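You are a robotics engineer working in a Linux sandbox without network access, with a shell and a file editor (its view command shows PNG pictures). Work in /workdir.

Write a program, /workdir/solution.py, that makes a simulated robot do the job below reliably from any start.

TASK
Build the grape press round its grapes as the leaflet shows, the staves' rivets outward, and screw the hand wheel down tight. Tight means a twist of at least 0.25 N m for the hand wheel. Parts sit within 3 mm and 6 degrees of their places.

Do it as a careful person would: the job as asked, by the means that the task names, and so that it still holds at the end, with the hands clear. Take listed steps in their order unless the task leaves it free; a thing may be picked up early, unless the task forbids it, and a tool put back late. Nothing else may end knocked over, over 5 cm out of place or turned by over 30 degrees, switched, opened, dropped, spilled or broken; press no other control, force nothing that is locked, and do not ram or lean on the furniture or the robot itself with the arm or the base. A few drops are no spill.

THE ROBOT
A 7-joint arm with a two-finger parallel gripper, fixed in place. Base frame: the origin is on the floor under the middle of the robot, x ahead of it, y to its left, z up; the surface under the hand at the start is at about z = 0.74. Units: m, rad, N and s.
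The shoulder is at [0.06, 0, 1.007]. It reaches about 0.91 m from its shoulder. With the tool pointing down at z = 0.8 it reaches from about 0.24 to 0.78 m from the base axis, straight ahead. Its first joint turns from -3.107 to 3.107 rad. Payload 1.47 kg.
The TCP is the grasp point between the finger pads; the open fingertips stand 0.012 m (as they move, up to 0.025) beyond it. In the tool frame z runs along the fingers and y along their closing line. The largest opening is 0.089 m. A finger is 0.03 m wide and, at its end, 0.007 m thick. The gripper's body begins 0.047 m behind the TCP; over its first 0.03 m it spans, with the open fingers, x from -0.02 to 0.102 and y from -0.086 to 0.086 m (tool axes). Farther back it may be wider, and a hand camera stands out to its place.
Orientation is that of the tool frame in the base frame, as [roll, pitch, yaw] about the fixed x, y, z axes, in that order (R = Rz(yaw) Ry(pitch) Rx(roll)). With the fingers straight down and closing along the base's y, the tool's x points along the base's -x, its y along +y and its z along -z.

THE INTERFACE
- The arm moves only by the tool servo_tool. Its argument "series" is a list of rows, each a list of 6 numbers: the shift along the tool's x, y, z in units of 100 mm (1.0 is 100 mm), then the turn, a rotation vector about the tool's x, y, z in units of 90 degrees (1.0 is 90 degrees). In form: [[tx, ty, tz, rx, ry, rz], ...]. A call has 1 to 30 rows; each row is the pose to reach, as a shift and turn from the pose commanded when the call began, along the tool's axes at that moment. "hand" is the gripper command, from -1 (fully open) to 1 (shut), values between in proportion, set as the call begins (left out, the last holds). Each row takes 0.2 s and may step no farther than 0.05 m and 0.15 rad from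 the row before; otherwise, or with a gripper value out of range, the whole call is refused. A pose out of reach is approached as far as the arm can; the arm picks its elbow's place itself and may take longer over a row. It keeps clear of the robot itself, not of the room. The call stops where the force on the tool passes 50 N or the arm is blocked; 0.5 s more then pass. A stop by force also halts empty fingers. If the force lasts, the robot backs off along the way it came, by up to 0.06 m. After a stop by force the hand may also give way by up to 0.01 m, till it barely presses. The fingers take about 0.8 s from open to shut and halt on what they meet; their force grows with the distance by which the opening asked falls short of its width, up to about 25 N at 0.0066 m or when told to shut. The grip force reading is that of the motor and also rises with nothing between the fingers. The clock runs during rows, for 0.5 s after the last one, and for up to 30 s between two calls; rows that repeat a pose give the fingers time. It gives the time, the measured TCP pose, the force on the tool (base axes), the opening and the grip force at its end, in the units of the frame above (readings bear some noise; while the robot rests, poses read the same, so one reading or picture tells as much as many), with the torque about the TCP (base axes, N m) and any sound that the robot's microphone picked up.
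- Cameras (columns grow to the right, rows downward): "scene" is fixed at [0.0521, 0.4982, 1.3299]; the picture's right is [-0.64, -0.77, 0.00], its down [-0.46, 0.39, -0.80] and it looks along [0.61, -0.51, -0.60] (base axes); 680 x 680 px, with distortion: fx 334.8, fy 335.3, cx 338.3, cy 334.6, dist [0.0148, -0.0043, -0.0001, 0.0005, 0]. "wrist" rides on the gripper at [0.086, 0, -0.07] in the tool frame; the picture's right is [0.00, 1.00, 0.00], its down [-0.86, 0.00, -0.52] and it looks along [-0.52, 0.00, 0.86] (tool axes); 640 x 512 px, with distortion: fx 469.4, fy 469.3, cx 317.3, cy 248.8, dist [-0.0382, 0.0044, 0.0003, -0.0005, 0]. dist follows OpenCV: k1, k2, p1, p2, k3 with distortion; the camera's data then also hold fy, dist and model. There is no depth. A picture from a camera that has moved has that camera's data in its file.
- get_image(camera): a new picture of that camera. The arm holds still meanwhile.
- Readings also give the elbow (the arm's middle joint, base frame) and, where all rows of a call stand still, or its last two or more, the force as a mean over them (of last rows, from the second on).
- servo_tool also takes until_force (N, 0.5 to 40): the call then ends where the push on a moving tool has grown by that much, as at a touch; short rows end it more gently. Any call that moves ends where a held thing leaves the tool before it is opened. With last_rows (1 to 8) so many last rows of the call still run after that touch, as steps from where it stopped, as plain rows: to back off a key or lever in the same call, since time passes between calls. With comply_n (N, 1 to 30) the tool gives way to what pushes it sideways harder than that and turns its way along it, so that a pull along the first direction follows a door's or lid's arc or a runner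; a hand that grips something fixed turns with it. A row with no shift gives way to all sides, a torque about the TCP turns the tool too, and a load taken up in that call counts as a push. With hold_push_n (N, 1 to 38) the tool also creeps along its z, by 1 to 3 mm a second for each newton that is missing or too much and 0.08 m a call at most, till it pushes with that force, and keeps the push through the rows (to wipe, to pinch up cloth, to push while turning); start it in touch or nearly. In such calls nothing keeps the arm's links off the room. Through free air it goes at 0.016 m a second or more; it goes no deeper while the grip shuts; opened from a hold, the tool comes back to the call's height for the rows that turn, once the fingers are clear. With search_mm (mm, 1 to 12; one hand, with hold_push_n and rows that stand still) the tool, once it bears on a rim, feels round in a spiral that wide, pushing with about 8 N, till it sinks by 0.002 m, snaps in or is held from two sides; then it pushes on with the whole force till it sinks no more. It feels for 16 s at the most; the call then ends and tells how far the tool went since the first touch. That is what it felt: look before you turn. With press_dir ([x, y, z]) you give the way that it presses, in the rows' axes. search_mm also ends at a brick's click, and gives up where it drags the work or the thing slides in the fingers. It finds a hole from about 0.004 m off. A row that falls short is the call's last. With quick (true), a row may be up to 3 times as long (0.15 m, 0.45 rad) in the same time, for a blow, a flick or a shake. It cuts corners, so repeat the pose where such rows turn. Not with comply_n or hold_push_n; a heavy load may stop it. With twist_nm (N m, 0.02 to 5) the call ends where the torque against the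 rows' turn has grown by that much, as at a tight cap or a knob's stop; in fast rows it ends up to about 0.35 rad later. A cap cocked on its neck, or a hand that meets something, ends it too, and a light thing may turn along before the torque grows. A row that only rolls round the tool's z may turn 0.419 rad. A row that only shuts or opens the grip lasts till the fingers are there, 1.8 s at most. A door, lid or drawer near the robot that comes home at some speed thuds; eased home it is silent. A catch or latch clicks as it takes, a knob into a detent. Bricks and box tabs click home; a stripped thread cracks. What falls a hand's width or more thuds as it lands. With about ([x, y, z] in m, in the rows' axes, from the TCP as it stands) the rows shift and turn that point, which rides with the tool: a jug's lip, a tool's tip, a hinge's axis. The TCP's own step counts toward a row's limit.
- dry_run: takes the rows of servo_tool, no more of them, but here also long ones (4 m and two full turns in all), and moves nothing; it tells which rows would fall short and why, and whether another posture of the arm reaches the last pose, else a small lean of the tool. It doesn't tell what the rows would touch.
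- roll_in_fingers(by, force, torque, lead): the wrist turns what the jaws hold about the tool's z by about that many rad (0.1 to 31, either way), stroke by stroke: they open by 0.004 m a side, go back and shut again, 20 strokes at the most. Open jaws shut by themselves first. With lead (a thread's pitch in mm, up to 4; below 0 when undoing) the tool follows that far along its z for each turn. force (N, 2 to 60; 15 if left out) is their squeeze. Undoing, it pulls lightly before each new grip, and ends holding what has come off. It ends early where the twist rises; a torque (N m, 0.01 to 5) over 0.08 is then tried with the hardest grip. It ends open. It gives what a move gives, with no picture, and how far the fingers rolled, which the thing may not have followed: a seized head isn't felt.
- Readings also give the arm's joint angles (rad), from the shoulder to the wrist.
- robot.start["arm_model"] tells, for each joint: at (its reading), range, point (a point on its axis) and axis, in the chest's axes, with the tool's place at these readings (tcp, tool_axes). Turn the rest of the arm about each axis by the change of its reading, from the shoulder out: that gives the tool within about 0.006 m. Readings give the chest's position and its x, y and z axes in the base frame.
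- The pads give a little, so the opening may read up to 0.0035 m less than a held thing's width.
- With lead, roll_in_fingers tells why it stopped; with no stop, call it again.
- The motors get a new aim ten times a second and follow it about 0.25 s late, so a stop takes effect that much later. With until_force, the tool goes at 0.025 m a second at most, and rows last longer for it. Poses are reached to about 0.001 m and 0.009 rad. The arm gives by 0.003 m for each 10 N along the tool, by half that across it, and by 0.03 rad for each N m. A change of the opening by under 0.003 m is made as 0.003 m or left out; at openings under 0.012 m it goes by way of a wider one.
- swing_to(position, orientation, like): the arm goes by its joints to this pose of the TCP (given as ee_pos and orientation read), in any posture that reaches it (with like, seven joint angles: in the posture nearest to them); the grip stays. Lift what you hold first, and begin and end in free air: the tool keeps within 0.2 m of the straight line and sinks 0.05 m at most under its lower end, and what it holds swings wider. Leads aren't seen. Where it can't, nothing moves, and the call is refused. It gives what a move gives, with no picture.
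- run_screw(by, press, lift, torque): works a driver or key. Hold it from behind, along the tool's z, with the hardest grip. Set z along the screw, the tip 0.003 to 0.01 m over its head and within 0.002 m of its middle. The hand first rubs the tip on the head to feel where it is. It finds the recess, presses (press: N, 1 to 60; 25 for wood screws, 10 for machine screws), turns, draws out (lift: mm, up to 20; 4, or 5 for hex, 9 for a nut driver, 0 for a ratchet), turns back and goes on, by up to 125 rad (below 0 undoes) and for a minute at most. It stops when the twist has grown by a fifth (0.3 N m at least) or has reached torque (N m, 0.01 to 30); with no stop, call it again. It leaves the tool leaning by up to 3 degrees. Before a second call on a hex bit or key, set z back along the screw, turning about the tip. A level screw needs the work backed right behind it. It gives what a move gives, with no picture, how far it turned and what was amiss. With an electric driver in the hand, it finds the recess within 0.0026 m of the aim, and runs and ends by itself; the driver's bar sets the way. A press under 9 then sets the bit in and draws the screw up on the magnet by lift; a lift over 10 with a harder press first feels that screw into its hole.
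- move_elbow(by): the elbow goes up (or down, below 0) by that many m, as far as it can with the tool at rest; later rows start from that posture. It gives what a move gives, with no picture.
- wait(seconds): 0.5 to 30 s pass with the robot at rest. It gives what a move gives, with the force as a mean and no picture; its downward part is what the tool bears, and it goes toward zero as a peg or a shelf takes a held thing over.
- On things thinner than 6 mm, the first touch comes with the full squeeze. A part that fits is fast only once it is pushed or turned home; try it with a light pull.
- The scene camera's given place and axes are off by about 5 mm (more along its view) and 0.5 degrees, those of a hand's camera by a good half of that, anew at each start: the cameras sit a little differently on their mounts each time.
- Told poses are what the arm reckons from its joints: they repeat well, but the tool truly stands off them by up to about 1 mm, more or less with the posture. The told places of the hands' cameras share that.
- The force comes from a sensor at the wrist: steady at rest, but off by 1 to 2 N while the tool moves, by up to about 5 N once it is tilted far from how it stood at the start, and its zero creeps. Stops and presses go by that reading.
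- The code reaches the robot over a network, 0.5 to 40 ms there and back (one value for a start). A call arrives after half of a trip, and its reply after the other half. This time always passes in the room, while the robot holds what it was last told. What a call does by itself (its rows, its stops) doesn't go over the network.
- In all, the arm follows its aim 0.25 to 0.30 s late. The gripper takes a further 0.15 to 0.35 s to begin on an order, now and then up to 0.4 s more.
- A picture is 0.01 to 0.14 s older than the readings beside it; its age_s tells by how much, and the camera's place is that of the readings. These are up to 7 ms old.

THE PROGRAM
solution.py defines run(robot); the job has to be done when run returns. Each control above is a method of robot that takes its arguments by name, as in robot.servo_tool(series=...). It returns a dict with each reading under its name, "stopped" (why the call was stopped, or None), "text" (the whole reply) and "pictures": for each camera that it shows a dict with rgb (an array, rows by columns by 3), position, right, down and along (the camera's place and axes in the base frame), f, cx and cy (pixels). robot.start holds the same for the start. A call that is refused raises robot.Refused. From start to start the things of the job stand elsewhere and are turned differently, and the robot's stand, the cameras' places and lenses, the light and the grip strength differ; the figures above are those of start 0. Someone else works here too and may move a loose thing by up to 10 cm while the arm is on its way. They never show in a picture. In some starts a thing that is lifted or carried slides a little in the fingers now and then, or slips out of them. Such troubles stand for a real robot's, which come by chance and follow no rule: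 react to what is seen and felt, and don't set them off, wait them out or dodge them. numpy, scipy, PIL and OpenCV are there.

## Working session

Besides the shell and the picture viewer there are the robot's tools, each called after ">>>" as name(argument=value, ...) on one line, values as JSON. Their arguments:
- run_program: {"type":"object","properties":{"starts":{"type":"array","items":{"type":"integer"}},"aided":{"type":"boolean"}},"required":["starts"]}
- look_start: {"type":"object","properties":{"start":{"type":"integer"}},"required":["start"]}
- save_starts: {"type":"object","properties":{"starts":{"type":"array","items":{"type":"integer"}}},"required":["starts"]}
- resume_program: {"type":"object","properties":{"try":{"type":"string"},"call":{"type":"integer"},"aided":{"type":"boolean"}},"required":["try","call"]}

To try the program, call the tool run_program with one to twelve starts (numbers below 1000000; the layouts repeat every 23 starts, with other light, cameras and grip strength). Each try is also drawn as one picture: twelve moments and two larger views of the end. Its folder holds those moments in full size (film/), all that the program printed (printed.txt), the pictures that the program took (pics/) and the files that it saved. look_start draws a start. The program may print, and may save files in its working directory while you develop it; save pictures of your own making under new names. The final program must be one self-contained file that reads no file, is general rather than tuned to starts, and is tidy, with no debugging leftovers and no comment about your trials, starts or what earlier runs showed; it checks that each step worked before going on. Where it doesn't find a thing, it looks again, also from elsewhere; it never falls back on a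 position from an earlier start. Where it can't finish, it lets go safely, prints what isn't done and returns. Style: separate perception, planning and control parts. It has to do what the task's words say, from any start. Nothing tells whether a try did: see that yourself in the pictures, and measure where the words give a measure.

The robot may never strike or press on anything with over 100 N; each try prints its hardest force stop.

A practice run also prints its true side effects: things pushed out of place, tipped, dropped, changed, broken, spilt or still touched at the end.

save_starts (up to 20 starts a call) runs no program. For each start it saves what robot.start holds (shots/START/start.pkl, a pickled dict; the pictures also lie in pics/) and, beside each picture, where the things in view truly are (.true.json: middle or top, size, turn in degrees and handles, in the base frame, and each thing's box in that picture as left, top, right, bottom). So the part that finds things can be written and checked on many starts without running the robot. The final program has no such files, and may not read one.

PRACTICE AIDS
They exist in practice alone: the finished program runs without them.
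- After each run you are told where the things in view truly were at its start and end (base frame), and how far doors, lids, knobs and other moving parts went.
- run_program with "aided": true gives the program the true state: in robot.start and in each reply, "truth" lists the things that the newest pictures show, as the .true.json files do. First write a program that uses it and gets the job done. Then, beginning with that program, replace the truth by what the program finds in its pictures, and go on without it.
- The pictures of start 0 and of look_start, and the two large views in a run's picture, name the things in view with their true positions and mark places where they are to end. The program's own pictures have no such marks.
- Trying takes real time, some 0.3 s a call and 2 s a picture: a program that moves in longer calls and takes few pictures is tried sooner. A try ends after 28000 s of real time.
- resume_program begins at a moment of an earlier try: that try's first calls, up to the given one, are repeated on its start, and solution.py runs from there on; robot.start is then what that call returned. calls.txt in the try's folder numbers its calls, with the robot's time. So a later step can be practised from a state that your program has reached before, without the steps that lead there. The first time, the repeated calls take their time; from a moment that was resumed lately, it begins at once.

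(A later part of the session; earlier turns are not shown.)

```bash
cd /workdir && cat src/a_geometry.py src/b_parts.py
```

```text
"""Builds the grape press: staves, hoop, half plates, blocks, washer and hand wheel."""
from contextlib import contextmanager
from dataclasses import dataclass, replace
from functools import cached_property, lru_cache
from itertools import islice, product, takewhile

import cv2
import numpy as np
from scipy import ndimage
from scipy.spatial import ConvexHull
from scipy.spatial.transform import Rotation

MM = 0.001
X, Y, UP = np.eye(3)


# ======================================================================================
# Geometry
# ======================================================================================

def turn(vector):
    return Rotation.from_rotvec(vector).as_matrix()


def turn_vector(matrix):
    return Rotation.from_matrix(matrix).as_rotvec()


def wrap(angle, period=2 * np.pi):
    return (angle + period / 2) % period - period / 2


def heading(angle):
    return np.array([np.cos(angle), np.sin(angle), 0.0])


def unit(vectors):
    return vectors / np.maximum(np.linalg.norm(vectors, axis=-1, keepdims=True), 1e-12)


class Pose:
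    """A rigid transform: axes R (as columns) and origin p."""

    def __init__(self, p=(0, 0, 0), R=None):
        self.p = np.array(p, float)
        self.R = np.eye(3) if R is None else np.array(R, float)

    @staticmethod
    def flat(x, y, z, yaw=0.0):
        return Pose((x, y, z), turn(UP * yaw))

    @staticmethod
    def twist(six):
        return Pose(six[:3], turn(six[3:]))

    def __mul__(self, other):
        return Pose(self.R @ other.p + self.p, self.R @ other.R)

    def __call__(self, points):
        return np.asarray(points, float) @ self.R.T + self.p

    def inverse(self):
        return Pose(-self.R.T @ self.p, self.R.T)

    def shifted(self, shift):
        return Pose(self.p + shift, self.R)

    def raised(self, height):
        return self.shifted(UP * height)

    @property
    def yaw(self):
        return float(np.arctan2(self.R[1, 0], self.R[0, 0]))

    @property
    def tilt(self):
        return float(np.arccos(min(1.0, abs(self.R[2, 2]))))


def nudged(pose, pivot, six):
    """The pose, shifted and turned about a pivot along the axes of the outer frame."""
    return Pose(pivot) * Pose.twist(six) * Pose(-pivot) * pose


def between(start, goal, share):
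    return Pose(start.p + (goal.p - start.p) * share,
                turn(turn_vector(goal.R @ start.R.T) * share) @ start.R)


def near(pose, other, distance, angle):
    return (np.linalg.norm(pose.p - other.p) < distance
            and np.linalg.norm(turn_vector(pose.R @ other.R.T)) < angle)


def circle(radius, count=36, centre=(0, 0), phase=0.0):
    angles = phase + np.arange(count) * 2 * np.pi / count
    return np.column_stack([np.cos(angles), np.sin(angles)]) * radius + centre


def rectangle(x0, x1, y0, y1):
    return np.array([[x0, y0], [x1, y0], [x1, y1], [x0, y1]], float)


def turned(outline, angle):
    return outline @ turn(UP * angle)[:2, :2].T


def level(outline, z):
    return np.column_stack([outline, np.full(len(outline), z)])


class Solid:
    """A convex body, given by its corners."""

    def __init__(self, corners, colour=None):
        hull = ConvexHull(corners)
        _, first = np.unique(hull.equations.round(5), axis=0, return_index=True)
        self.corners = np.asarray(corners, float)[hull.vertices]
        self.planes = hull.equations[first]
        self.colour = colour

    def distance(self, points):
        """Distance to the farthest face plane; negative inside."""
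        return (self.planes[:, :3] @ np.atleast_2d(points).T + self.planes[:, 3:]).max(axis=0)

    def hides(self, points, eye, margin):
        """Whether the sight lines from eye to points cross the body, grown by margin."""
        at_eye = self.planes[:, :3] @ eye + self.planes[:, 3] - margin
        slope = (points - eye) @ self.planes[:, :3].T
        crossing = -at_eye / np.where(np.abs(slope) < 1e-12, 1e-12, slope)
        enter = np.where(slope < 0, crossing, 0.0).max(axis=1)
        leave = np.where(slope >= 0, crossing, 1.0).min(axis=1)
        return enter < np.minimum(leave, 1.0)


class Shape:
    """A thing in its own frame: coloured convex bodies, and points along its edges.

    Its measures are given in millimetres and kept in metres. What is added takes the colour
    that is set at the time, and covers what was added before when seen from above."""

    def __init__(self, colour=None):
        self.colour = colour
        self.solids = []
        self.edges = np.zeros((0, 4, 3))      # point, direction, normals of the two faces
        self.edge_colours = np.zeros(0, object)

    def add_edge(self, a, b, normal_a, normal_b, spacing=3):
        a, b = np.array(a) * MM, np.array(b) * MM
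        count = max(1, int(np.linalg.norm(b - a) / (spacing * MM)))
        rows = [[a + (b - a) * (k + 0.5) / count, unit(b - a), normal_a, normal_b]
                for k in range(count)]
        self.edges = np.concatenate([self.edges, np.array(rows, float)])
        self.edge_colours = np.append(self.edge_colours, [self.colour] * count)

    def add_rim(self, outline, z, facing=1, spacing=3):
        """The edge of a level face; the outline runs anticlockwise round the material."""
        for a, b in zip(outline, np.roll(outline, -1, axis=0)):
            self.add_edge([*a, z], [*b, z], UP * facing, unit(np.cross([*(b - a), 0], UP)), spacing)

    def add_walls(self, outline, z0, z1):
        """The two rims of an upright wall and the edges between them."""
        self.add_rim(outline, z1)
        self.add_rim(outline, z0, facing=-1)
        steps = np.roll(outline, -1, axis=0) - outline
        normals = unit(np.column_stack([steps[:, 1], -steps[:, 0], np.zeros(len(steps))]))
        for k, corner in enumerate(outline):
            if np.cross(normals[k - 1], normals[k])[2] > 0:
                self.add_edge([*corner, z0], [*corner, z1], normals[k - 1], normals[k])

    def add_hull(self, *corners):
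        self.solids.append(Solid(np.vstack(corners) * MM, self.colour))

    def add_body(self, outline, z0, z1):
        self.add_hull(level(outline, z0), level(outline, z1))

    def add_prism(self, outline, z0, z1):
        self.add_body(outline, z0, z1)
        self.add_walls(outline, z0, z1)

    def add_shape(self, other, pose):
        edges = other.edges @ pose.R.T
        edges[:, 0] += pose.p
        self.edges = np.concatenate([self.edges, edges])
        self.edge_colours = np.append(self.edge_colours, other.edge_colours)
        self.solids += [Solid(pose(solid.corners), solid.colour) for solid in other.solids]

    @cached_property
    def corners(self):
        return np.vstack([solid.corners for solid in self.solids])

    @cached_property
    def middle(self):
        return (self.corners.min(axis=0) + self.corners.max(axis=0)) / 2

    @cached_property
    def half_size(self):
        return np.ptp(self.corners, axis=0) / 2

    @cached_property
    def radius(self):
        return float(np.linalg.norm(self.corners - self.middle, axis=1).max())

    def solids_in(self, colours):
        return [solid for solid in self.solids if not (colours and solid.colour) or solid.colour in colours]

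    @lru_cache(maxsize=None)
    def surface(self, spacing, colours=None):
        """Points all over the faces of the bodies, or of those that may have these colours."""
        points, solids = [np.zeros((0, 3))], self.solids_in(colours)
        for solid in solids:
            for a, b, c in solid.corners[ConvexHull(solid.corners).simplices]:
                count = int(np.linalg.norm([b - a, c - b, a - c], axis=1).max() / spacing) + 1
                u, v = np.array(np.triu_indices(count + 1))[..., None] / count
                points.append(a + u * (b - a) + (1 - v) * (c - a))
        points = np.vstack(points)
        _, first = np.unique(np.round(points / spacing), axis=0, return_index=True)
        return np.vstack([solid.corners for solid in solids] + [points[first]])

    @cached_property
    def core(self):
        """Points spread through the inside."""
        points = self.middle + self.half_size * np.random.default_rng(0).uniform(-1, 1, (20000, 3))
        return points[self.distance(points) < -1.2 * MM][:240]

    def hides(self, points, eye, margin):
        return np.any([solid.hides(points, eye, margin) for solid in self.solids], axis=0)

    def distance(self, points):
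        return np.min([solid.distance(points) for solid in self.solids], axis=0)


# ======================================================================================
# The parts, their places in the leaflet, and the gripper
# ======================================================================================

TABLE = 0.74
FULL_OPENING = 88.7 * MM
TRAY_RADIUS = 108 * MM
SOCKETS = [Pose((*heading(k * np.pi / 6)[:2] * 69 * MM, 36 * MM), turn(UP * k * np.pi / 6))
           for k in range(12)]
RACK_SLOTS = tuple(Pose((x * MM, y * MM, 12 * MM)) for y in (-29, 29) for x in (-50, 0, 50))


def press_shape():
    """The base with its grapes; the spout points along -x."""
    shape = Shape("red")
    for angle in (0, 2 * np.pi / 3, -2 * np.pi / 3):
        shape.add_body(turned(rectangle(85, 118, -12, 12), angle), 0, 5)
    shape.add_body(rectangle(-135, -100, -5, 5), 20, 35)
    shape.add_hull(level(circle(95), 20), level(circle(108), 40), level(circle(108), 50.6))
    shape.add_rim(circle(108.1, 120), 50.6)
    shape.colour = "ivory"
    ring = circle(81 / np.cos(np.pi / 12), 12, phase=np.pi / 12)
    shape.add_body(ring, 40, 58.8)
    shape.add_rim(ring, 58.8)
    shape.colour = "purple"
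    shape.add_body(circle(55, 18), 58.8, 105.5)
    shape.colour = "steel"
    shape.add_body(circle(6, 12), 105.5, 198)
    return shape


def stave_shape():
    """The rivet is on the +x side, under the shoulder."""
    shape = Shape("oak")
    body, neck = rectangle(-7, 7, -13, 13), rectangle(-7, 2.5, -11.5, 11.5)
    top = rectangle(-7, -1.5, -11, 11)
    shape.add_body(body, 0, 80)
    shape.add_hull(level(neck, 78), level(neck, 101), level(top, 110))
    shape.add_rim(body, 0, facing=-1, spacing=1.5)
    shape.add_rim(top, 110, spacing=3)
    for side in (-1, 1):
        flank = np.array([0, side, 0])
        for x, y, z0, z1 in ((-7, 13, 0, 80), (7, 13, 0, 80), (-7, 11.5, 81, 110), (2.5, 11.5, 81, 101)):
            shape.add_edge((x, y * side, z0), (x, y * side, z1), X * np.sign(x), flank, spacing=5)
        shape.add_edge((2.5, 11.5 * side, 101), (-1.5, 11 * side, 110), (0.91, -2 * side, 0.41), flank, spacing=0.4)
    return shape


def rack_shape(slots=()):
    """A rack with staves in the given slots."""
    shape = Shape("dark wood")
    shape.add_prism(rectangle(-71, 71, -51, 51), 0, 12)
    for slot in RACK_SLOTS:
        shape.add_body(rectangle(-12.5, 12.5, -18.5, 18.5) + slot.p[:2] / MM, 12, 27)
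    for slot in slots:
        shape.add_shape(STAVE.shape, slot)
    return shape


def on_board(outline, depth):
    """Points of the leaflet's board, which leans back along +x."""
    across, up = outline.T
    return np.column_stack([up * 0.5 + depth * 0.866, -across, up * 0.866 - depth * 0.5])


def leaflet_shape():
    shape, board = Shape(), rectangle(-210, 210, 0, 300)
    shape.add_body(rectangle(0, 190, -210, 210), 0, 4)
    shape.add_hull(on_board(board, 0), on_board(board, 4), on_board(board[2:], 4) * (1, 1, 0))
    return shape


def prints_shape():
    """The two lower rows of the leaflet's pictures."""
    shape = Shape("print")
    patches = [circle(28, 12, (x, 50)) for x in (-100, 100)]
    patches += [rectangle(x - 33, x + 33, 100, 127) for x in (-150, -50, 50, 150)]
    for patch in patches:
        shape.add_hull(on_board(patch, 0), on_board(patch, 1))
    return shape


def hoop_shape():
    """The lugs lie along x."""
    shape = Shape("red")
    outer, inner = circle(77.7, 24), circle(73.7, 24)
    for k in range(24):
        shape.add_body(np.vstack([outer[[k - 1, k]], inner[[k - 1, k]]]), 0, 16)
    for z, facing in ((16, 1), (0, -1)):
        shape.add_rim(circle(77.5, 96), z, facing)
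        shape.add_rim(circle(73.5, 96)[::-1], z, facing)
    for angle in (0, np.pi):
        shape.add_prism(turned(rectangle(76, 96, -7, 7), angle), 0, 16)
    return shape


def plate_shape():
    """The straight edge lies along y, the knob on +x."""
    shape = Shape("pale wood")
    angles = np.linspace(-1.55, 1.55, 31)
    bow = np.column_stack([np.cos(angles), np.sin(angles)]) * 59.5
    notch = np.array([[1.2, 8.4], [8.6, 8.4], [8.6, -8.4], [1.2, -8.4]])
    shape.add_body(np.vstack([bow[16:], notch[:2]])[2:], 0, 16)
    shape.add_body(np.vstack([bow[:15], notch[2:]])[np.r_[:13, 15, 16]], 0, 16)
    shape.add_body(np.vstack([bow[2:-2], notch[1:3]]), 0, 16)
    shape.add_walls(np.vstack([bow, notch]), 0, 16)
    shape.add_body(circle(8, 12, (32, 0)), 16, 37)
    return shape


def plain_shape(colour, outline, height, hole=0):
    shape = Shape(colour)
    shape.add_prism(outline, 0, height)
    if hole:
        shape.add_rim(circle(hole, 16)[::-1], height)
        shape.add_rim(circle(hole, 16)[::-1], 0, facing=-1)
    return shape


def wheel_shape():
    """Six lobes round a hub."""
    shape = Shape("red")
    radii = 25.45 + 2 * np.cos(np.arange(48) * np.pi / 4)[:, None]
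    side, top = circle(1, 48) * radii, circle(1, 48) * (radii - 1.75)
    bars = [np.r_[k - 2:k + 3, k + 22:k + 27] for k in (0, 8, 16)]
    for corners in bars + [np.arange(4, 48, 8)]:
        shape.add_hull(level(side[corners], 8.3), level(side[corners], 20.5), level(top[corners], 23))
    shape.add_body(circle(14, 12), 0, 24)
    shape.add_rim(side, 8.3, facing=-1)
    shape.add_rim(side, 20.5)
    shape.add_rim(top, 23)
    shape.add_rim(circle(6.3, 24)[::-1], 24)
    return shape


class Pinch:
    """Where the pads can take a part (millimetres): their lowest point and their closing line.

    The fingers come from the side of the part's axis `up`: to build the part in, to set it
    aside, to shove it home or to drag it over the table."""

    def __init__(self, point, closing, width, up=UP, cost=0.0, skews=(0,),
                 uses=("build", "aside", "shove")):
        self.pose = Pose(np.array(point) * MM, np.column_stack([np.cross(closing, up), closing, up]))
        self.width, self.cost, self.skews, self.uses = width * MM, cost, skews, uses


def round_pinches(point, width, count=12, **details):
    return [Pinch(point, heading(k * np.pi / count), width, **details) for k in range(count)]


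class Kind:
    """A sort of thing. It is the same after each of `folds` turns about its z axis, and after
    each of `rolls` turns about its x axis. It may also be laid down with one of `ups` upward."""

    def __init__(self, name, shape, folds, pinches=(), rolls=1, ups=(), colours=None):
        self.name, self.shape, self.folds, self.pinches = name, shape, folds, pinches
        self.rolls, self.ups, self.colours = rolls, ups, colours or [shape.colour]

    def rolled(self, pose, turning):
        """The pose after a turn about the thing's own middle and axes."""
        return pose * nudged(Pose(), self.shape.middle, np.r_[0, 0, 0, turning])

    def right_side_up(self, pose):
        """The same pose with the thing's z axis upward, or else toward the robot."""
        return max((self.rolled(pose, X * k * 2 * np.pi / self.rolls) for k in range(self.rolls)),
                   key=lambda same: same.R[:, 2] @ (UP - 0.2 * pose.p * (1, 1, 0)))

    def settled(self, pose):
        """The nearest pose in which it rests flat on the table."""
        up = max((*pose.R.T, *-pose.R.T), key=lambda axis: axis[2])
        pose = nudged(pose, pose(self.shape.middle), np.r_[0, 0, 0, np.cross(up, UP)])
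        return pose.raised(TABLE - pose(self.shape.corners)[:, 2].min())

    def resting(self, up):
        """The pose in which it rests over the origin with that axis upward."""
        axes = turn(np.cross(up, UP) * np.pi / 2)
        height = ((self.shape.middle - self.shape.corners) @ up).max()
        return Pose(UP * height - axes @ self.shape.middle, axes)


SKEWS = (0, 0.35, -0.35, 0.7, -0.7)       # a block turns to the pads as they close

PRESS = Kind("press", press_shape(), 1, colours=["red", "purple"])
LEAFLET = Kind("leaflet", leaflet_shape(), 1)
PRINTS = Kind("leaflet's pictures", prints_shape(), 1)
RACK = Kind("rack", rack_shape(), 2,
            [Pinch(slot.p / MM + UP * 4, X, 25, uses=["drag"]) for slot in RACK_SLOTS])
STAVE = Kind("stave", stave_shape(), 1,
             [Pinch((-2.25, 0, 85), X, 9.5), Pinch((-2.25, 0, 91), X, 9.5, cost=0.6)]
             + [Pinch((0, 0, z), closing, width, up, cost=1.0, uses=["aside"])
                for closing, width in ((X, 14), (Y, 26))
                for z, up in ((62, UP), (35, UP), (48, -UP), (22, -UP))]
             + [Pinch(UP * z - up * depth, closing, width, up, cost=abs(z - 62) / 40, uses=["aside"])
                for z in (62, 48, 76, 30, 14)
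                for closing, width, depth, ups in ((Y, 26, 4.5, (X, -X)), (X, 14, 5, (Y, -Y)))
                for up in ups]
             + [Pinch(UP * 95 - up * depth, Y, 23, up, cost=1.5, uses=["aside"])
                for up, depth in ((X, 5.5), (-X, 4.5))]
             + [Pinch(UP * z - up * 5.5, Y, width, up, uses=["drag"])
                for z, width in ((8, 26), (-7, 26), (102, 23), (115, 22)) for up in (X, -X)]
             + [Pinch(UP * z - X * x - up * 5, X, width, up, uses=["drag"])
                for z, x, width in ((8, 0, 14), (-7, 0, 14), (106, 2.25, 9.5)) for up in (Y, -Y)],
             ups=(X, -X, Y, -Y))
HOOP = Kind("hoop", hoop_shape(), 2,
            [Pinch(heading(angle) * 74.7 + UP * 2.5, heading(angle), 5.5)
             for angle in np.radians([*range(30, 151, 15), *range(210, 331, 15)])]
            + [Pinch((x, 0, 3), Y, 14, uses=["shove"]) for x in (-94, 94)], rolls=2)
PLATE = Kind("half plate", plate_shape(), 1,
             round_pinches((32, 0, 19), 16) + round_pinches((32, 0, 24), 16, cost=0.5)
             + [Pinch(heading(angle) * 42 + UP * 8, UP, 16, heading(angle), cost=1.0, uses=["aside"])
                for angle in (0, 0.6, -0.6, 1.1, -1.1)]
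             + [Pinch((18, y, 8), UP, 16, -X, cost=1.0, uses=["aside"]) for y in (-30, 30)],
             ups=(X, -X))
BLOCK = Kind("dark block", plain_shape("dark wood", rectangle(-44, 44, -12, 12), 24), 2,
             [Pinch((0, 0, 4), Y, 24, skews=SKEWS)]
             + [Pinch((x, 0, 12.3), Y, 24, cost=0.5) for x in (-28.3, 28.3)], rolls=4)
BRIDGE = Kind("cross block", plain_shape("pale wood", rectangle(-42, 42, -18, 18), 22, 7.5), 2,
              [Pinch((0, 0, 4), Y, 36, skews=SKEWS)]
              + [Pinch((x, 0, 4), Y, 36, cost=1.0) for x in (-20, 20)]
              + [Pinch((0, 0, 4), X, 84, cost=3.0, uses=["aside"])], rolls=2)
WASHER = Kind("washer", plain_shape("brass", circle(17.2, 32), 15, 6.8), 24,
              round_pinches((0, 0, 3), 34), rolls=2)
WHEEL = Kind("hand wheel", wheel_shape(), 6,
             round_pinches((0, 0, 3), 52, count=36)
             + round_pinches((0, 0, 21), 54, count=3, up=-UP, uses=["aside"]),
             ups=tuple(heading((k + 0.5) * np.pi / 3) for k in range(6)))


@lru_cache(maxsize=None)
def stocked_rack(slots):
    return Kind("rack", rack_shape(slots), 1, colours=["dark wood", "oak"])


@dataclass
class Step:
    """A step of the leaflet: parts of one kind and their places in the press's frame."""
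    kind: Kind
    places: list
    entry: float = 0.0        # height over its place at which the part meets what guides it
    drop: float = 0.0         # how far it may sink by itself once it is let go
    lean: float = 1.0         # how far the tool may lean as it sets the part
    tipped: bool = False      # whether its far end is set down first
    lead_in: float = 0.0      # how far along its x it keeps aside as it enters
    slack: float = 2.0 * MM   # how far off its place it may be seen
    slide: float = 20 * MM    # how far it may have slid in the fingers
    spins: bool = False       # whether any turn about its axis will do
    pace: float = 4.5 * MM    # how far it is lowered in a row


def on_axis(z, yaw=0.0, x=0):
    return Pose.flat(x * MM, 0, z * MM, yaw)


STEPS = [
    Step(STAVE, SOCKETS, entry=23 * MM, drop=12 * MM, lean=0.4, slack=5 * MM),
    Step(HOOP, [on_axis(116, np.pi / 2)], entry=30 * MM, drop=33 * MM, lean=0.25, slide=9 * MM),
    Step(PLATE, [on_axis(105.5, side * np.pi / 2) for side in (1, -1)], entry=41 * MM,
         lead_in=-2 * MM),
    Step(BLOCK, [on_axis(121.5, np.pi / 2, x) for x in (25, -25)], drop=15 * MM, lean=0.25,
         tipped=True),
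    Step(BRIDGE, [on_axis(145.5)], entry=52.5 * MM, lean=0.55, slack=3.2 * MM),
    Step(WASHER, [on_axis(167.5)], entry=30.5 * MM, lean=0.55, slack=3.2 * MM, spins=True),
    Step(WHEEL, [on_axis(182.5)], entry=15.5 * MM, lean=0.01, slack=3.2 * MM, spins=True,
         pace=1.2 * MM),
]


class Thing:
    """One thing in the room. A stave in its rack knows the rack and its slot there."""

    def __init__(self, kind, pose, rack=None, slot=None):
        self.kind, self.pose, self.rack, self.slot = kind, pose, rack, slot
        self.place = None         # its place in the press, once it is there
        self.tries = 0            # how often it has been set or shoved there
        self.failed_holds = []
        self.stuck = False        # whether no move was found for it the last time
        self.made_way = False     # whether it has been moved out of another part's way

    @property
    def shape(self):
        return self.kind.shape

    @property
    def middle(self):
        return self.pose(self.shape.middle)


def fingertip(opening):
    """How far the fingertips stand beyond the TCP; the fingers swing on links."""
    return np.sqrt((55 * MM) ** 2 - (opening / 2 - 9 * MM) ** 2) - 30 * MM


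@lru_cache(maxsize=None)
def finger_shape(opening_mm):
    """Both fingers in the tool frame."""
    shape, half, tip = Shape(), opening_mm / 2, fingertip(opening_mm * MM) / MM
    for side in (-1, 1):
        def section(thickness, z):
            return level(rectangle(-15, 15, side * half, side * (half + thickness)), z)
        shape.add_hull(section(7, tip), section(7, tip - 20))
        shape.add_hull(section(7, tip - 12), section(14, tip - 22), section(20, tip - 38),
                       section(20, tip - 61))
    return shape


@lru_cache(maxsize=None)
def gripper_points(opening_mm):
    """Points all over the fingers, their links, the body and the camera, in the tool frame."""
    body, half, tip = Shape(), opening_mm / 2, fingertip(opening_mm * MM) / MM
    for side in (-1, 1):
        body.add_hull(level(rectangle(-15, 15, side * half, side * (half + 20)), tip - 38),
                      level(rectangle(-15, 15, side * half, side * (half + 42)), tip - 61),
                      level(rectangle(-15, 15, side * 10, side * max(half + 30, 48)), -77))
    body.add_body(rectangle(-20, 20, -45, 45), -77, -47)
    body.add_body(rectangle(20, 102, -25, 25), -100, -47)
    body.add_body(rectangle(-42, 42, -55, 55), -150, -77)
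    return np.vstack([finger_shape(opening_mm).surface(3 * MM), body.surface(8 * MM)])


@lru_cache(maxsize=500)
def bounds(shape, pose):
    """The lower and upper corners of an upright box round the shape."""
    corners = pose(shape.corners)
    return corners.min(axis=0), corners.max(axis=0)
```

```bash
cd /workdir && sed -n 1,330p src/c_perception.py
```

```text
# ======================================================================================
# Perception: pictures
# ======================================================================================

# Each colour as ranges of hue (degrees), saturation and log brightness against the bare table.
COLOURS = {
    "purple": ((14, 60), (0.15, 9), (-9, 9)),
    "red": ((-18, 12), (0.25, 9), (-9, 9)),
    "dark wood": ((-45, -20), (0.13, 0.47), (-9, 0.1)),
    "oak": ((-62, -41), (0.22, 9), (-9, 9)),
    "pale wood": ((-66, -42), (0.18, 0.62), (-9, 9)),
    "brass": ((-100, -66), (0.2, 9), (-9, 9)),
    "ivory": ((-999, 999), (-1, 0.2), (-0.7, 9)),
    "print": ((-999, 999), (0.16, 9), (-9, 9)),
}
LOOKS_LIKE = {"oak": "pale wood", "pale wood": "oak"}


def within(values, limits, softness):
    """1 well inside the limits, 0 well outside, a ramp between."""
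    return np.clip(np.minimum(values - limits[0], limits[1] - values) / softness + 0.5, 0, 1)


def table_colour(pictures):
    """The colour of the bare table, which fills most of the pictures."""
    pixels = np.vstack([cv2.resize(picture["rgb"], (80, 64), interpolation=cv2.INTER_AREA)[:38]
                        for picture in pictures]).reshape(-1, 3).astype(float)
    colour = np.median(pixels, axis=0)
    for _ in range(3):
        casts = np.ptp(np.log((pixels + 5) / (colour + 5)), axis=1)
        colour = np.median(pixels[casts <= np.median(casts)], axis=0)
    return colour


def fill_hull(image, pixels, value):
    hull = cv2.convexHull(np.round(np.clip(pixels, -2000, 2000) * 8).astype(np.int32))
    cv2.fillConvexPoly(image, hull, value, shift=3)


class View:
    """A picture of the wrist camera, free of distortion and colour cast."""

    def __init__(self, picture, white, mount, tool, opening):
        self.lens = np.array([[picture["f"], 0, picture["cx"]],
                              [0, picture["fy"], picture["cy"]], [0, 0, 1.0]])
        axes = np.column_stack([picture["right"], picture["down"], picture["along"]])
        self.told = Pose(picture["position"], turn(turn_vector(axes)))
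        self.camera = self.told * mount
        self.tool = tool
        self.fingers = finger_shape(round(opening / MM))
        self.size = np.array(picture["rgb"].shape[1::-1])
        maps = cv2.initUndistortRectifyMap(self.lens, np.array(picture["dist"], float), None,
                                           self.lens, tuple(self.size.tolist()), cv2.CV_32FC1)
        self.raw = cv2.remap(picture["rgb"], *maps, cv2.INTER_CUBIC, borderMode=cv2.BORDER_REPLICATE)
        self.white, self.shares = np.float32(white), {}

    @property
    def rgb(self):
        return self.raw / self.white

    @cached_property
    def tones(self):
        """Hue, saturation and log brightness of each pixel."""
        red, green, blue = cv2.split(np.log(cv2.GaussianBlur(self.rgb, (0, 0), 1).clip(0) + 0.03))
        return (np.degrees(np.arctan2(blue - green, red - green)),
                np.hypot(blue - green, red - green), green)

    @cached_property
    def contrast(self):
        """Brightness and two colour differences, for finding edges."""
        mixing = np.array([[0.3, 0.6, 0.1], [1.5, -1.5, 0], [0, -1.5, 1.5]], np.float32)
        return cv2.GaussianBlur(self.rgb @ mixing.T, (0, 0), 0.6)

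    def share(self, colour):
        """How well each pixel matches the colour, from 0 to 1."""
        if colour not in self.shares:
            hue, saturation, brightness = self.tones
            if colour in ("pale wood", "oak"):                  # their red may be cut off
                hue = np.where(self.raw[..., 0] > 246, np.maximum(hue, -54), hue)
            ramps = map(within, (hue, saturation, brightness), COLOURS[colour], (8, 0.08, 0.3))
            self.shares = dict(list(self.shares.items())[-2:])  # only the last few are kept
            self.shares[colour] = np.prod(list(ramps), axis=0).astype(np.float32)
        return self.shares[colour]

    def project(self, points, camera=None):
        seen = (camera or self.camera).inverse()(points) @ self.lens.T
        return seen[:, :2] / np.maximum(seen[:, 2:], 5 * MM)

    def frames(self, points, border=4):
        pixels = self.project(points)
        return np.all((pixels > border) & (pixels < self.size - border), axis=1)

    def shows(self, points, things):
        """Which points lie in the picture, with neither a finger nor a thing before them."""
        shown = self.frames(points)
        for shape, pose, margin in [(self.fingers, self.tool, 0.3 * MM)] + [
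                (thing.shape, thing.pose, -0.4 * MM) for thing in things]:
            local = pose.inverse()
            shown[shown] = ~shape.hides(local(points[shown]), local(self.camera.p), margin)
        return shown

    def sample(self, image, points):
        return cv2.remap(image, np.float32(self.project(points)[None]), None, cv2.INTER_LINEAR)[0]

    def uncovered(self, things, colours=None):
        """1 where the picture shows neither the fingers nor a part of the things in those colours."""
        mask = np.ones(self.size[::-1], np.uint8)
        for shape, pose in [(self.fingers, self.tool)] + [(t.shape, t.pose) for t in things]:
            for solid in shape.solids_in(colours):
                fill_hull(mask, self.project(pose(solid.corners)), 0)
        return cv2.erode(mask, np.ones((5, 5), np.uint8)).astype(np.float32)

    def depths(self, things, colours=None):
        """How far away the things, or their parts in those colours, are at each pixel."""
        depths = np.full(self.size[::-1] // 2, 9.0, np.float32)
        for thing in things:
            points = thing.pose(thing.shape.surface(3 * MM, colours))
            points = points[self.frames(points, 0)]
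            columns, rows = (self.project(points) / 2).astype(int).T
            np.minimum.at(depths, (rows, columns), np.linalg.norm(points - self.camera.p, axis=1))
        depths = cv2.morphologyEx(depths, cv2.MORPH_OPEN, np.ones((5, 5), np.uint8))
        return cv2.resize(depths, tuple(self.size.tolist()), interpolation=cv2.INTER_NEAREST)

    def unexplained(self, colour, things):
        """How well each pixel matches the colour, where none of the things shows that colour."""
        colours = (colour, LOOKS_LIKE.get(colour))
        screened = np.uint8(self.depths(things, colours) > self.depths(things) + 12 * MM)
        screened = cv2.erode(screened, np.ones((9, 9), np.uint8)) * self.uncovered([])
        return self.share(colour) * np.maximum(self.uncovered(things, colours), screened)

    def from_above(self, image, corner, cell, size):
        """The image laid on the level plane through corner; columns run along x, rows along y."""
        plane = np.column_stack([(cell, 0, 0), (0, cell, 0), corner - self.camera.p])
        return cv2.warpPerspective(image, self.lens @ self.camera.R.T @ plane, tuple(size),
                                   flags=cv2.INTER_LINEAR | cv2.WARP_INVERSE_MAP)


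# ======================================================================================
# Perception: finding a thing by its coloured silhouette
# ======================================================================================

class Finder:
    """Looks for things in some views, leaving out what the known things cover."""

    CORNER, CELL, SIZE = np.array([0.15, -0.85, TABLE]), 5 * MM, (170, 340)     # a grid over the table

    def __init__(self, views, known):
        self.views = views
        self.masks = [view.uncovered(known) for view in views]

    def near(self, kind, guess, reach, swings):
        """The best score and pose within reach of a guess, turned by one of the swings."""
        shape, middle = kind.shape, guess(kind.shape.middle)
        cell = max(1.5 * MM, shape.radius / 45, reach / 25)
        steps = int(reach / cell)
        poses = [nudged(guess, middle, (0, 0, 0, 0, 0, swing)) for swing in swings]
        agreement, sight = np.stack([self.votes(view, mask, kind, poses, middle, cell, steps)
                                     for view, mask in zip(self.views, self.masks)], axis=1)
        scores = agreement.sum(axis=0) / (sight.sum(axis=0) + 0.05)
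        scores *= np.clip(sight.max(axis=0) / 0.7, 0, 1)
        best, row, column = np.unravel_index(scores.argmax(), scores.shape)
        shift = np.array([column - steps, row - steps, 0]) * cell
        return float(scores.max()), poses[best].shifted(shift)

    @staticmethod
    def votes(view, mask, kind, poses, middle, cell, steps):
        """For each pose and shift: the colours' agreement, and the share that is in sight."""
        eye, solids = view.camera.p, kind.shape.solids
        rays = np.array([pose(kind.shape.corners) for pose in poses]) - eye
        votes = np.zeros((2, len(poses), 2 * steps + 1, 2 * steps + 1), np.float32)
        if rays[..., 2].max() > -0.03 or not view.frames(middle[None], -60)[0]:
            return votes
        shadows = (eye + rays * ((middle[2] - eye[2]) / rays[..., 2:]))[..., :2]
        low = shadows.min(axis=(0, 1)) - 4 * cell
        size = ((shadows.max(axis=(0, 1)) - low) / cell).astype(int) + 5
        patch = (np.r_[low - steps * cell, middle[2]], cell, (size + 2 * steps).tolist())
        sight = view.from_above(mask, *patch)
        signs = {colour: view.from_above(view.share(colour), *patch) * 2 * sight - sight
                 for colour in kind.colours}
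        cuts = np.cumsum([len(solid.corners) for solid in solids])
        for k, shadow in enumerate((shadows - low) / cell):
            labels = np.zeros(size[::-1], np.uint8)
            for solid, corners in zip(solids, np.split(shadow, cuts)):
                fill_hull(labels, corners, (kind.colours + [solid.colour]).index(solid.colour) + 1)
            for label, colour in enumerate(kind.colours, 1):
                inside = (labels == label).astype(np.float32)
                around = cv2.dilate(inside, np.ones((7, 7), np.uint8)) - inside
                inside, around = inside / (inside.sum() + 1), around / (around.sum() + 1)
                votes[0, k] += cv2.matchTemplate(signs[colour], inside - around, cv2.TM_CCORR)
                votes[1, k] += cv2.matchTemplate(sight, inside + around, cv2.TM_CCORR)
        return votes / (2 * len(kind.colours))

    def colour_map(self, colour, height):
        """Which cells of the level grid at that height show the colour in most views."""
        patch = (self.CORNER + UP * height, self.CELL, self.SIZE)
        shown, sight = np.sum([[view.from_above(view.share(colour) * mask, *patch),
                                view.from_above(mask, *patch)]
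                               for view, mask in zip(self.views, self.masks)], axis=0)
        return shown > 0.6 * sight + 0.1

    def coloured_spots(self, kind, tile):
        """The middles of those tiles of the table that show something of the kind's colour."""
        cells, stride = self.colour_map(kind.colours[-1], kind.shape.middle[2]), round(tile / self.CELL)
        area = cv2.boxFilter(np.float32(cells), -1, (stride, stride), normalize=False) * self.CELL ** 2
        area = cv2.dilate(area, np.ones((round(kind.shape.radius / self.CELL),) * 2, np.uint8))
        return [self.CORNER + np.array([column, row, 0]) * stride * self.CELL
                for row, column in np.argwhere(area[::stride, ::stride] > (14 * MM) ** 2)]

    def anywhere(self, kind, yaws=None, tile=0.12):
        """Scores and poses, best first, of such things as stand somewhere on the table."""
        if yaws is None:
            yaws = np.arange(0, 2 * np.pi / kind.folds - 0.01, np.pi / 12)
        rough = [self.near(kind, Pose((*(spot - kind.shape.middle)[:2], TABLE)), tile * 0.6, yaws)
                 for spot in self.coloured_spots(kind, tile)]
        return distinct(kind, [self.near(kind, pose, 20 * MM, np.linspace(-0.2, 0.2, 9))
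                               for _, pose in distinct(kind, rough)[:4]])


class TableTop:
    """The table reaches as far as its bare colour is seen round the things that stand on it."""

    def __init__(self, views, things):
        top = np.uint8(ndimage.binary_opening(Finder(views, []).colour_map("ivory", 0.0), iterations=3))
        fill_hull(top, self.cells(np.vstack([thing.pose(thing.shape.corners) for thing in things])), 1)
        patches, _ = ndimage.label(ndimage.binary_closing(top, iterations=4))
        top = ndimage.binary_fill_holes(patches == np.argmax(np.bincount(patches[patches > 0])))
        self.distances = ndimage.distance_transform_edt(top) * Finder.CELL

    @staticmethod
    def cells(points):
        return (np.atleast_2d(points) - Finder.CORNER)[:, :2] / Finder.CELL

    def inland(self, points):
        """How far the points are from the table's edges; 0 beyond them."""
        return ndimage.map_coordinates(self.distances, self.cells(points).T[::-1], order=1)


def distinct(kind, finds):
    """The finds, best first, without the poorer ones at the same place."""
    kept = []
    for score, pose in sorted(finds, key=lambda find: -find[0]):
        if all(np.linalg.norm(pose(kind.shape.middle) - other(kind.shape.middle))
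               > kind.shape.radius / 2 for _, other in kept):
            kept.append((score, pose))
    return kept


# ======================================================================================
# Perception: fitting a thing's edges
# ======================================================================================

@dataclass
class Matches:
    """Where a picture shows some of a shape's edge points."""
    pixels: np.ndarray
    normals: np.ndarray
    weights: np.ndarray
    due: np.ndarray           # which of the edges ought to show


def match_edges(view, camera, shape, pose, index, reach):
    """Looks across each edge, up to reach pixels either way, for a step that fits it."""
    points, along, face_a, face_b = (shape.edges[index] @ pose.R.T).transpose(1, 0, 2)
    points = points + pose.p
    sight = unit(camera.p - points)
    facing_a, facing_b = np.sum(face_a * sight, axis=1), np.sum(face_b * sight, axis=1)
    crease = np.minimum(facing_a, facing_b) > 0
    a_first = np.where(crease, face_a[:, 2] > face_b[:, 2], facing_a > facing_b)[:, None]
    outward = np.where(a_first, 1, -1) * (face_b - face_a)
    pixels = view.project(points, camera)
    tangents = unit(view.project(points + along * 1e-4, camera) - pixels)
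    normals = tangents[:, ::-1] * (1, -1)
    beyond = np.where(a_first, face_a, face_b)
    outward = outward - beyond * np.sum(outward * beyond, axis=1, keepdims=True)
    normals *= np.sign(np.sum(normals * (view.project(points + outward * 1e-4, camera) - pixels),
                              axis=1, keepdims=True))
    offsets = np.arange(-reach - 2.5, reach + 2.6, 0.5)
    lines = pixels[:, None] + offsets[:, None] * normals[:, None]

    def profile(image):
        return np.mean([cv2.remap(image, np.float32(lines + side * tangents[:, None]), None,
                                  cv2.INTER_LINEAR) for side in (-1.5, 0, 1.5)], axis=0)

    share = np.zeros(lines.shape[:2])
    for colour in set(shape.edge_colours[index]):
        chosen = shape.edge_colours[index] == colour
        share[chosen] = profile(view.share(colour))[chosen]
    contrast = profile(view.contrast)
    change = contrast[:, 5:-3] - contrast[:, 3:-5]
    strength = np.linalg.norm(change, axis=2)
    inner, outer = share[:, :-10], share[:, 10:]
    sharp = (np.abs(face_a[:, 2] - face_b[:, 2]) > 0.5)[:, None]
    fitting = np.where(crease[:, None], sharp * (change[:, 1:-1, 0] < 0) * (0.5 + outer / 2),
                       1 - 0.85 * outer) * inner
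    before, at, after = strength[:, :-2], strength[:, 1:-1], strength[:, 2:]
    offsets = offsets[5:-5]
    merit = fitting * np.sqrt(at) * (at >= after) * (at > before)
    best = np.arange(len(index)), np.argmax(merit * np.exp(-(offsets / reach) ** 2 / 2), axis=1)
    bend = np.minimum(before[best] - 2 * at[best] + after[best], -1e-6)
    found = offsets[best[1]] + np.clip((before[best] - after[best]) / bend / 4, -0.5, 0.5)
    seen = np.maximum(facing_a, facing_b) > 0.05
    weights = np.clip(merit[best] / 0.3 - 0.15, 0, 1) * seen
    return Matches(pixels + normals * found[:, None], normals, weights, seen & (~crease | sharp[:, 0]))


def fit_edges(views, kind, others, model, spreads, reaches):
    """Fits the parameters of model(x) -> (thing's pose, correction of the camera).

    They start at 0 with the given spreads. Returns them and the share of edges that fit."""
    shape, x = kind.shape, np.zeros(len(spreads))
    first = Thing(kind, model(x)[0])
    indices = [np.flatnonzero(view.shows(first.pose(shape.edges[:, 0]), others + [first]))
               for view in views]
    shown = [(view, index) for view, index in zip(views, indices) if len(index)]
    if not shown:
        return x, 0.0

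    def misses(x):
        pose, correction = model(x)
        return np.concatenate([
            np.sum((view.project(pose(shape.edges[index, 0]), view.camera * correction)
                    - match.pixels) * match.normals, axis=1)
            for (view, index), match in zip(shown, matches)])

    for reach in reaches:
        pose, correction = model(x)
        matches = [match_edges(view, view.camera * correction, shape, pose, index, reach)
                   for view, index in shown]
```

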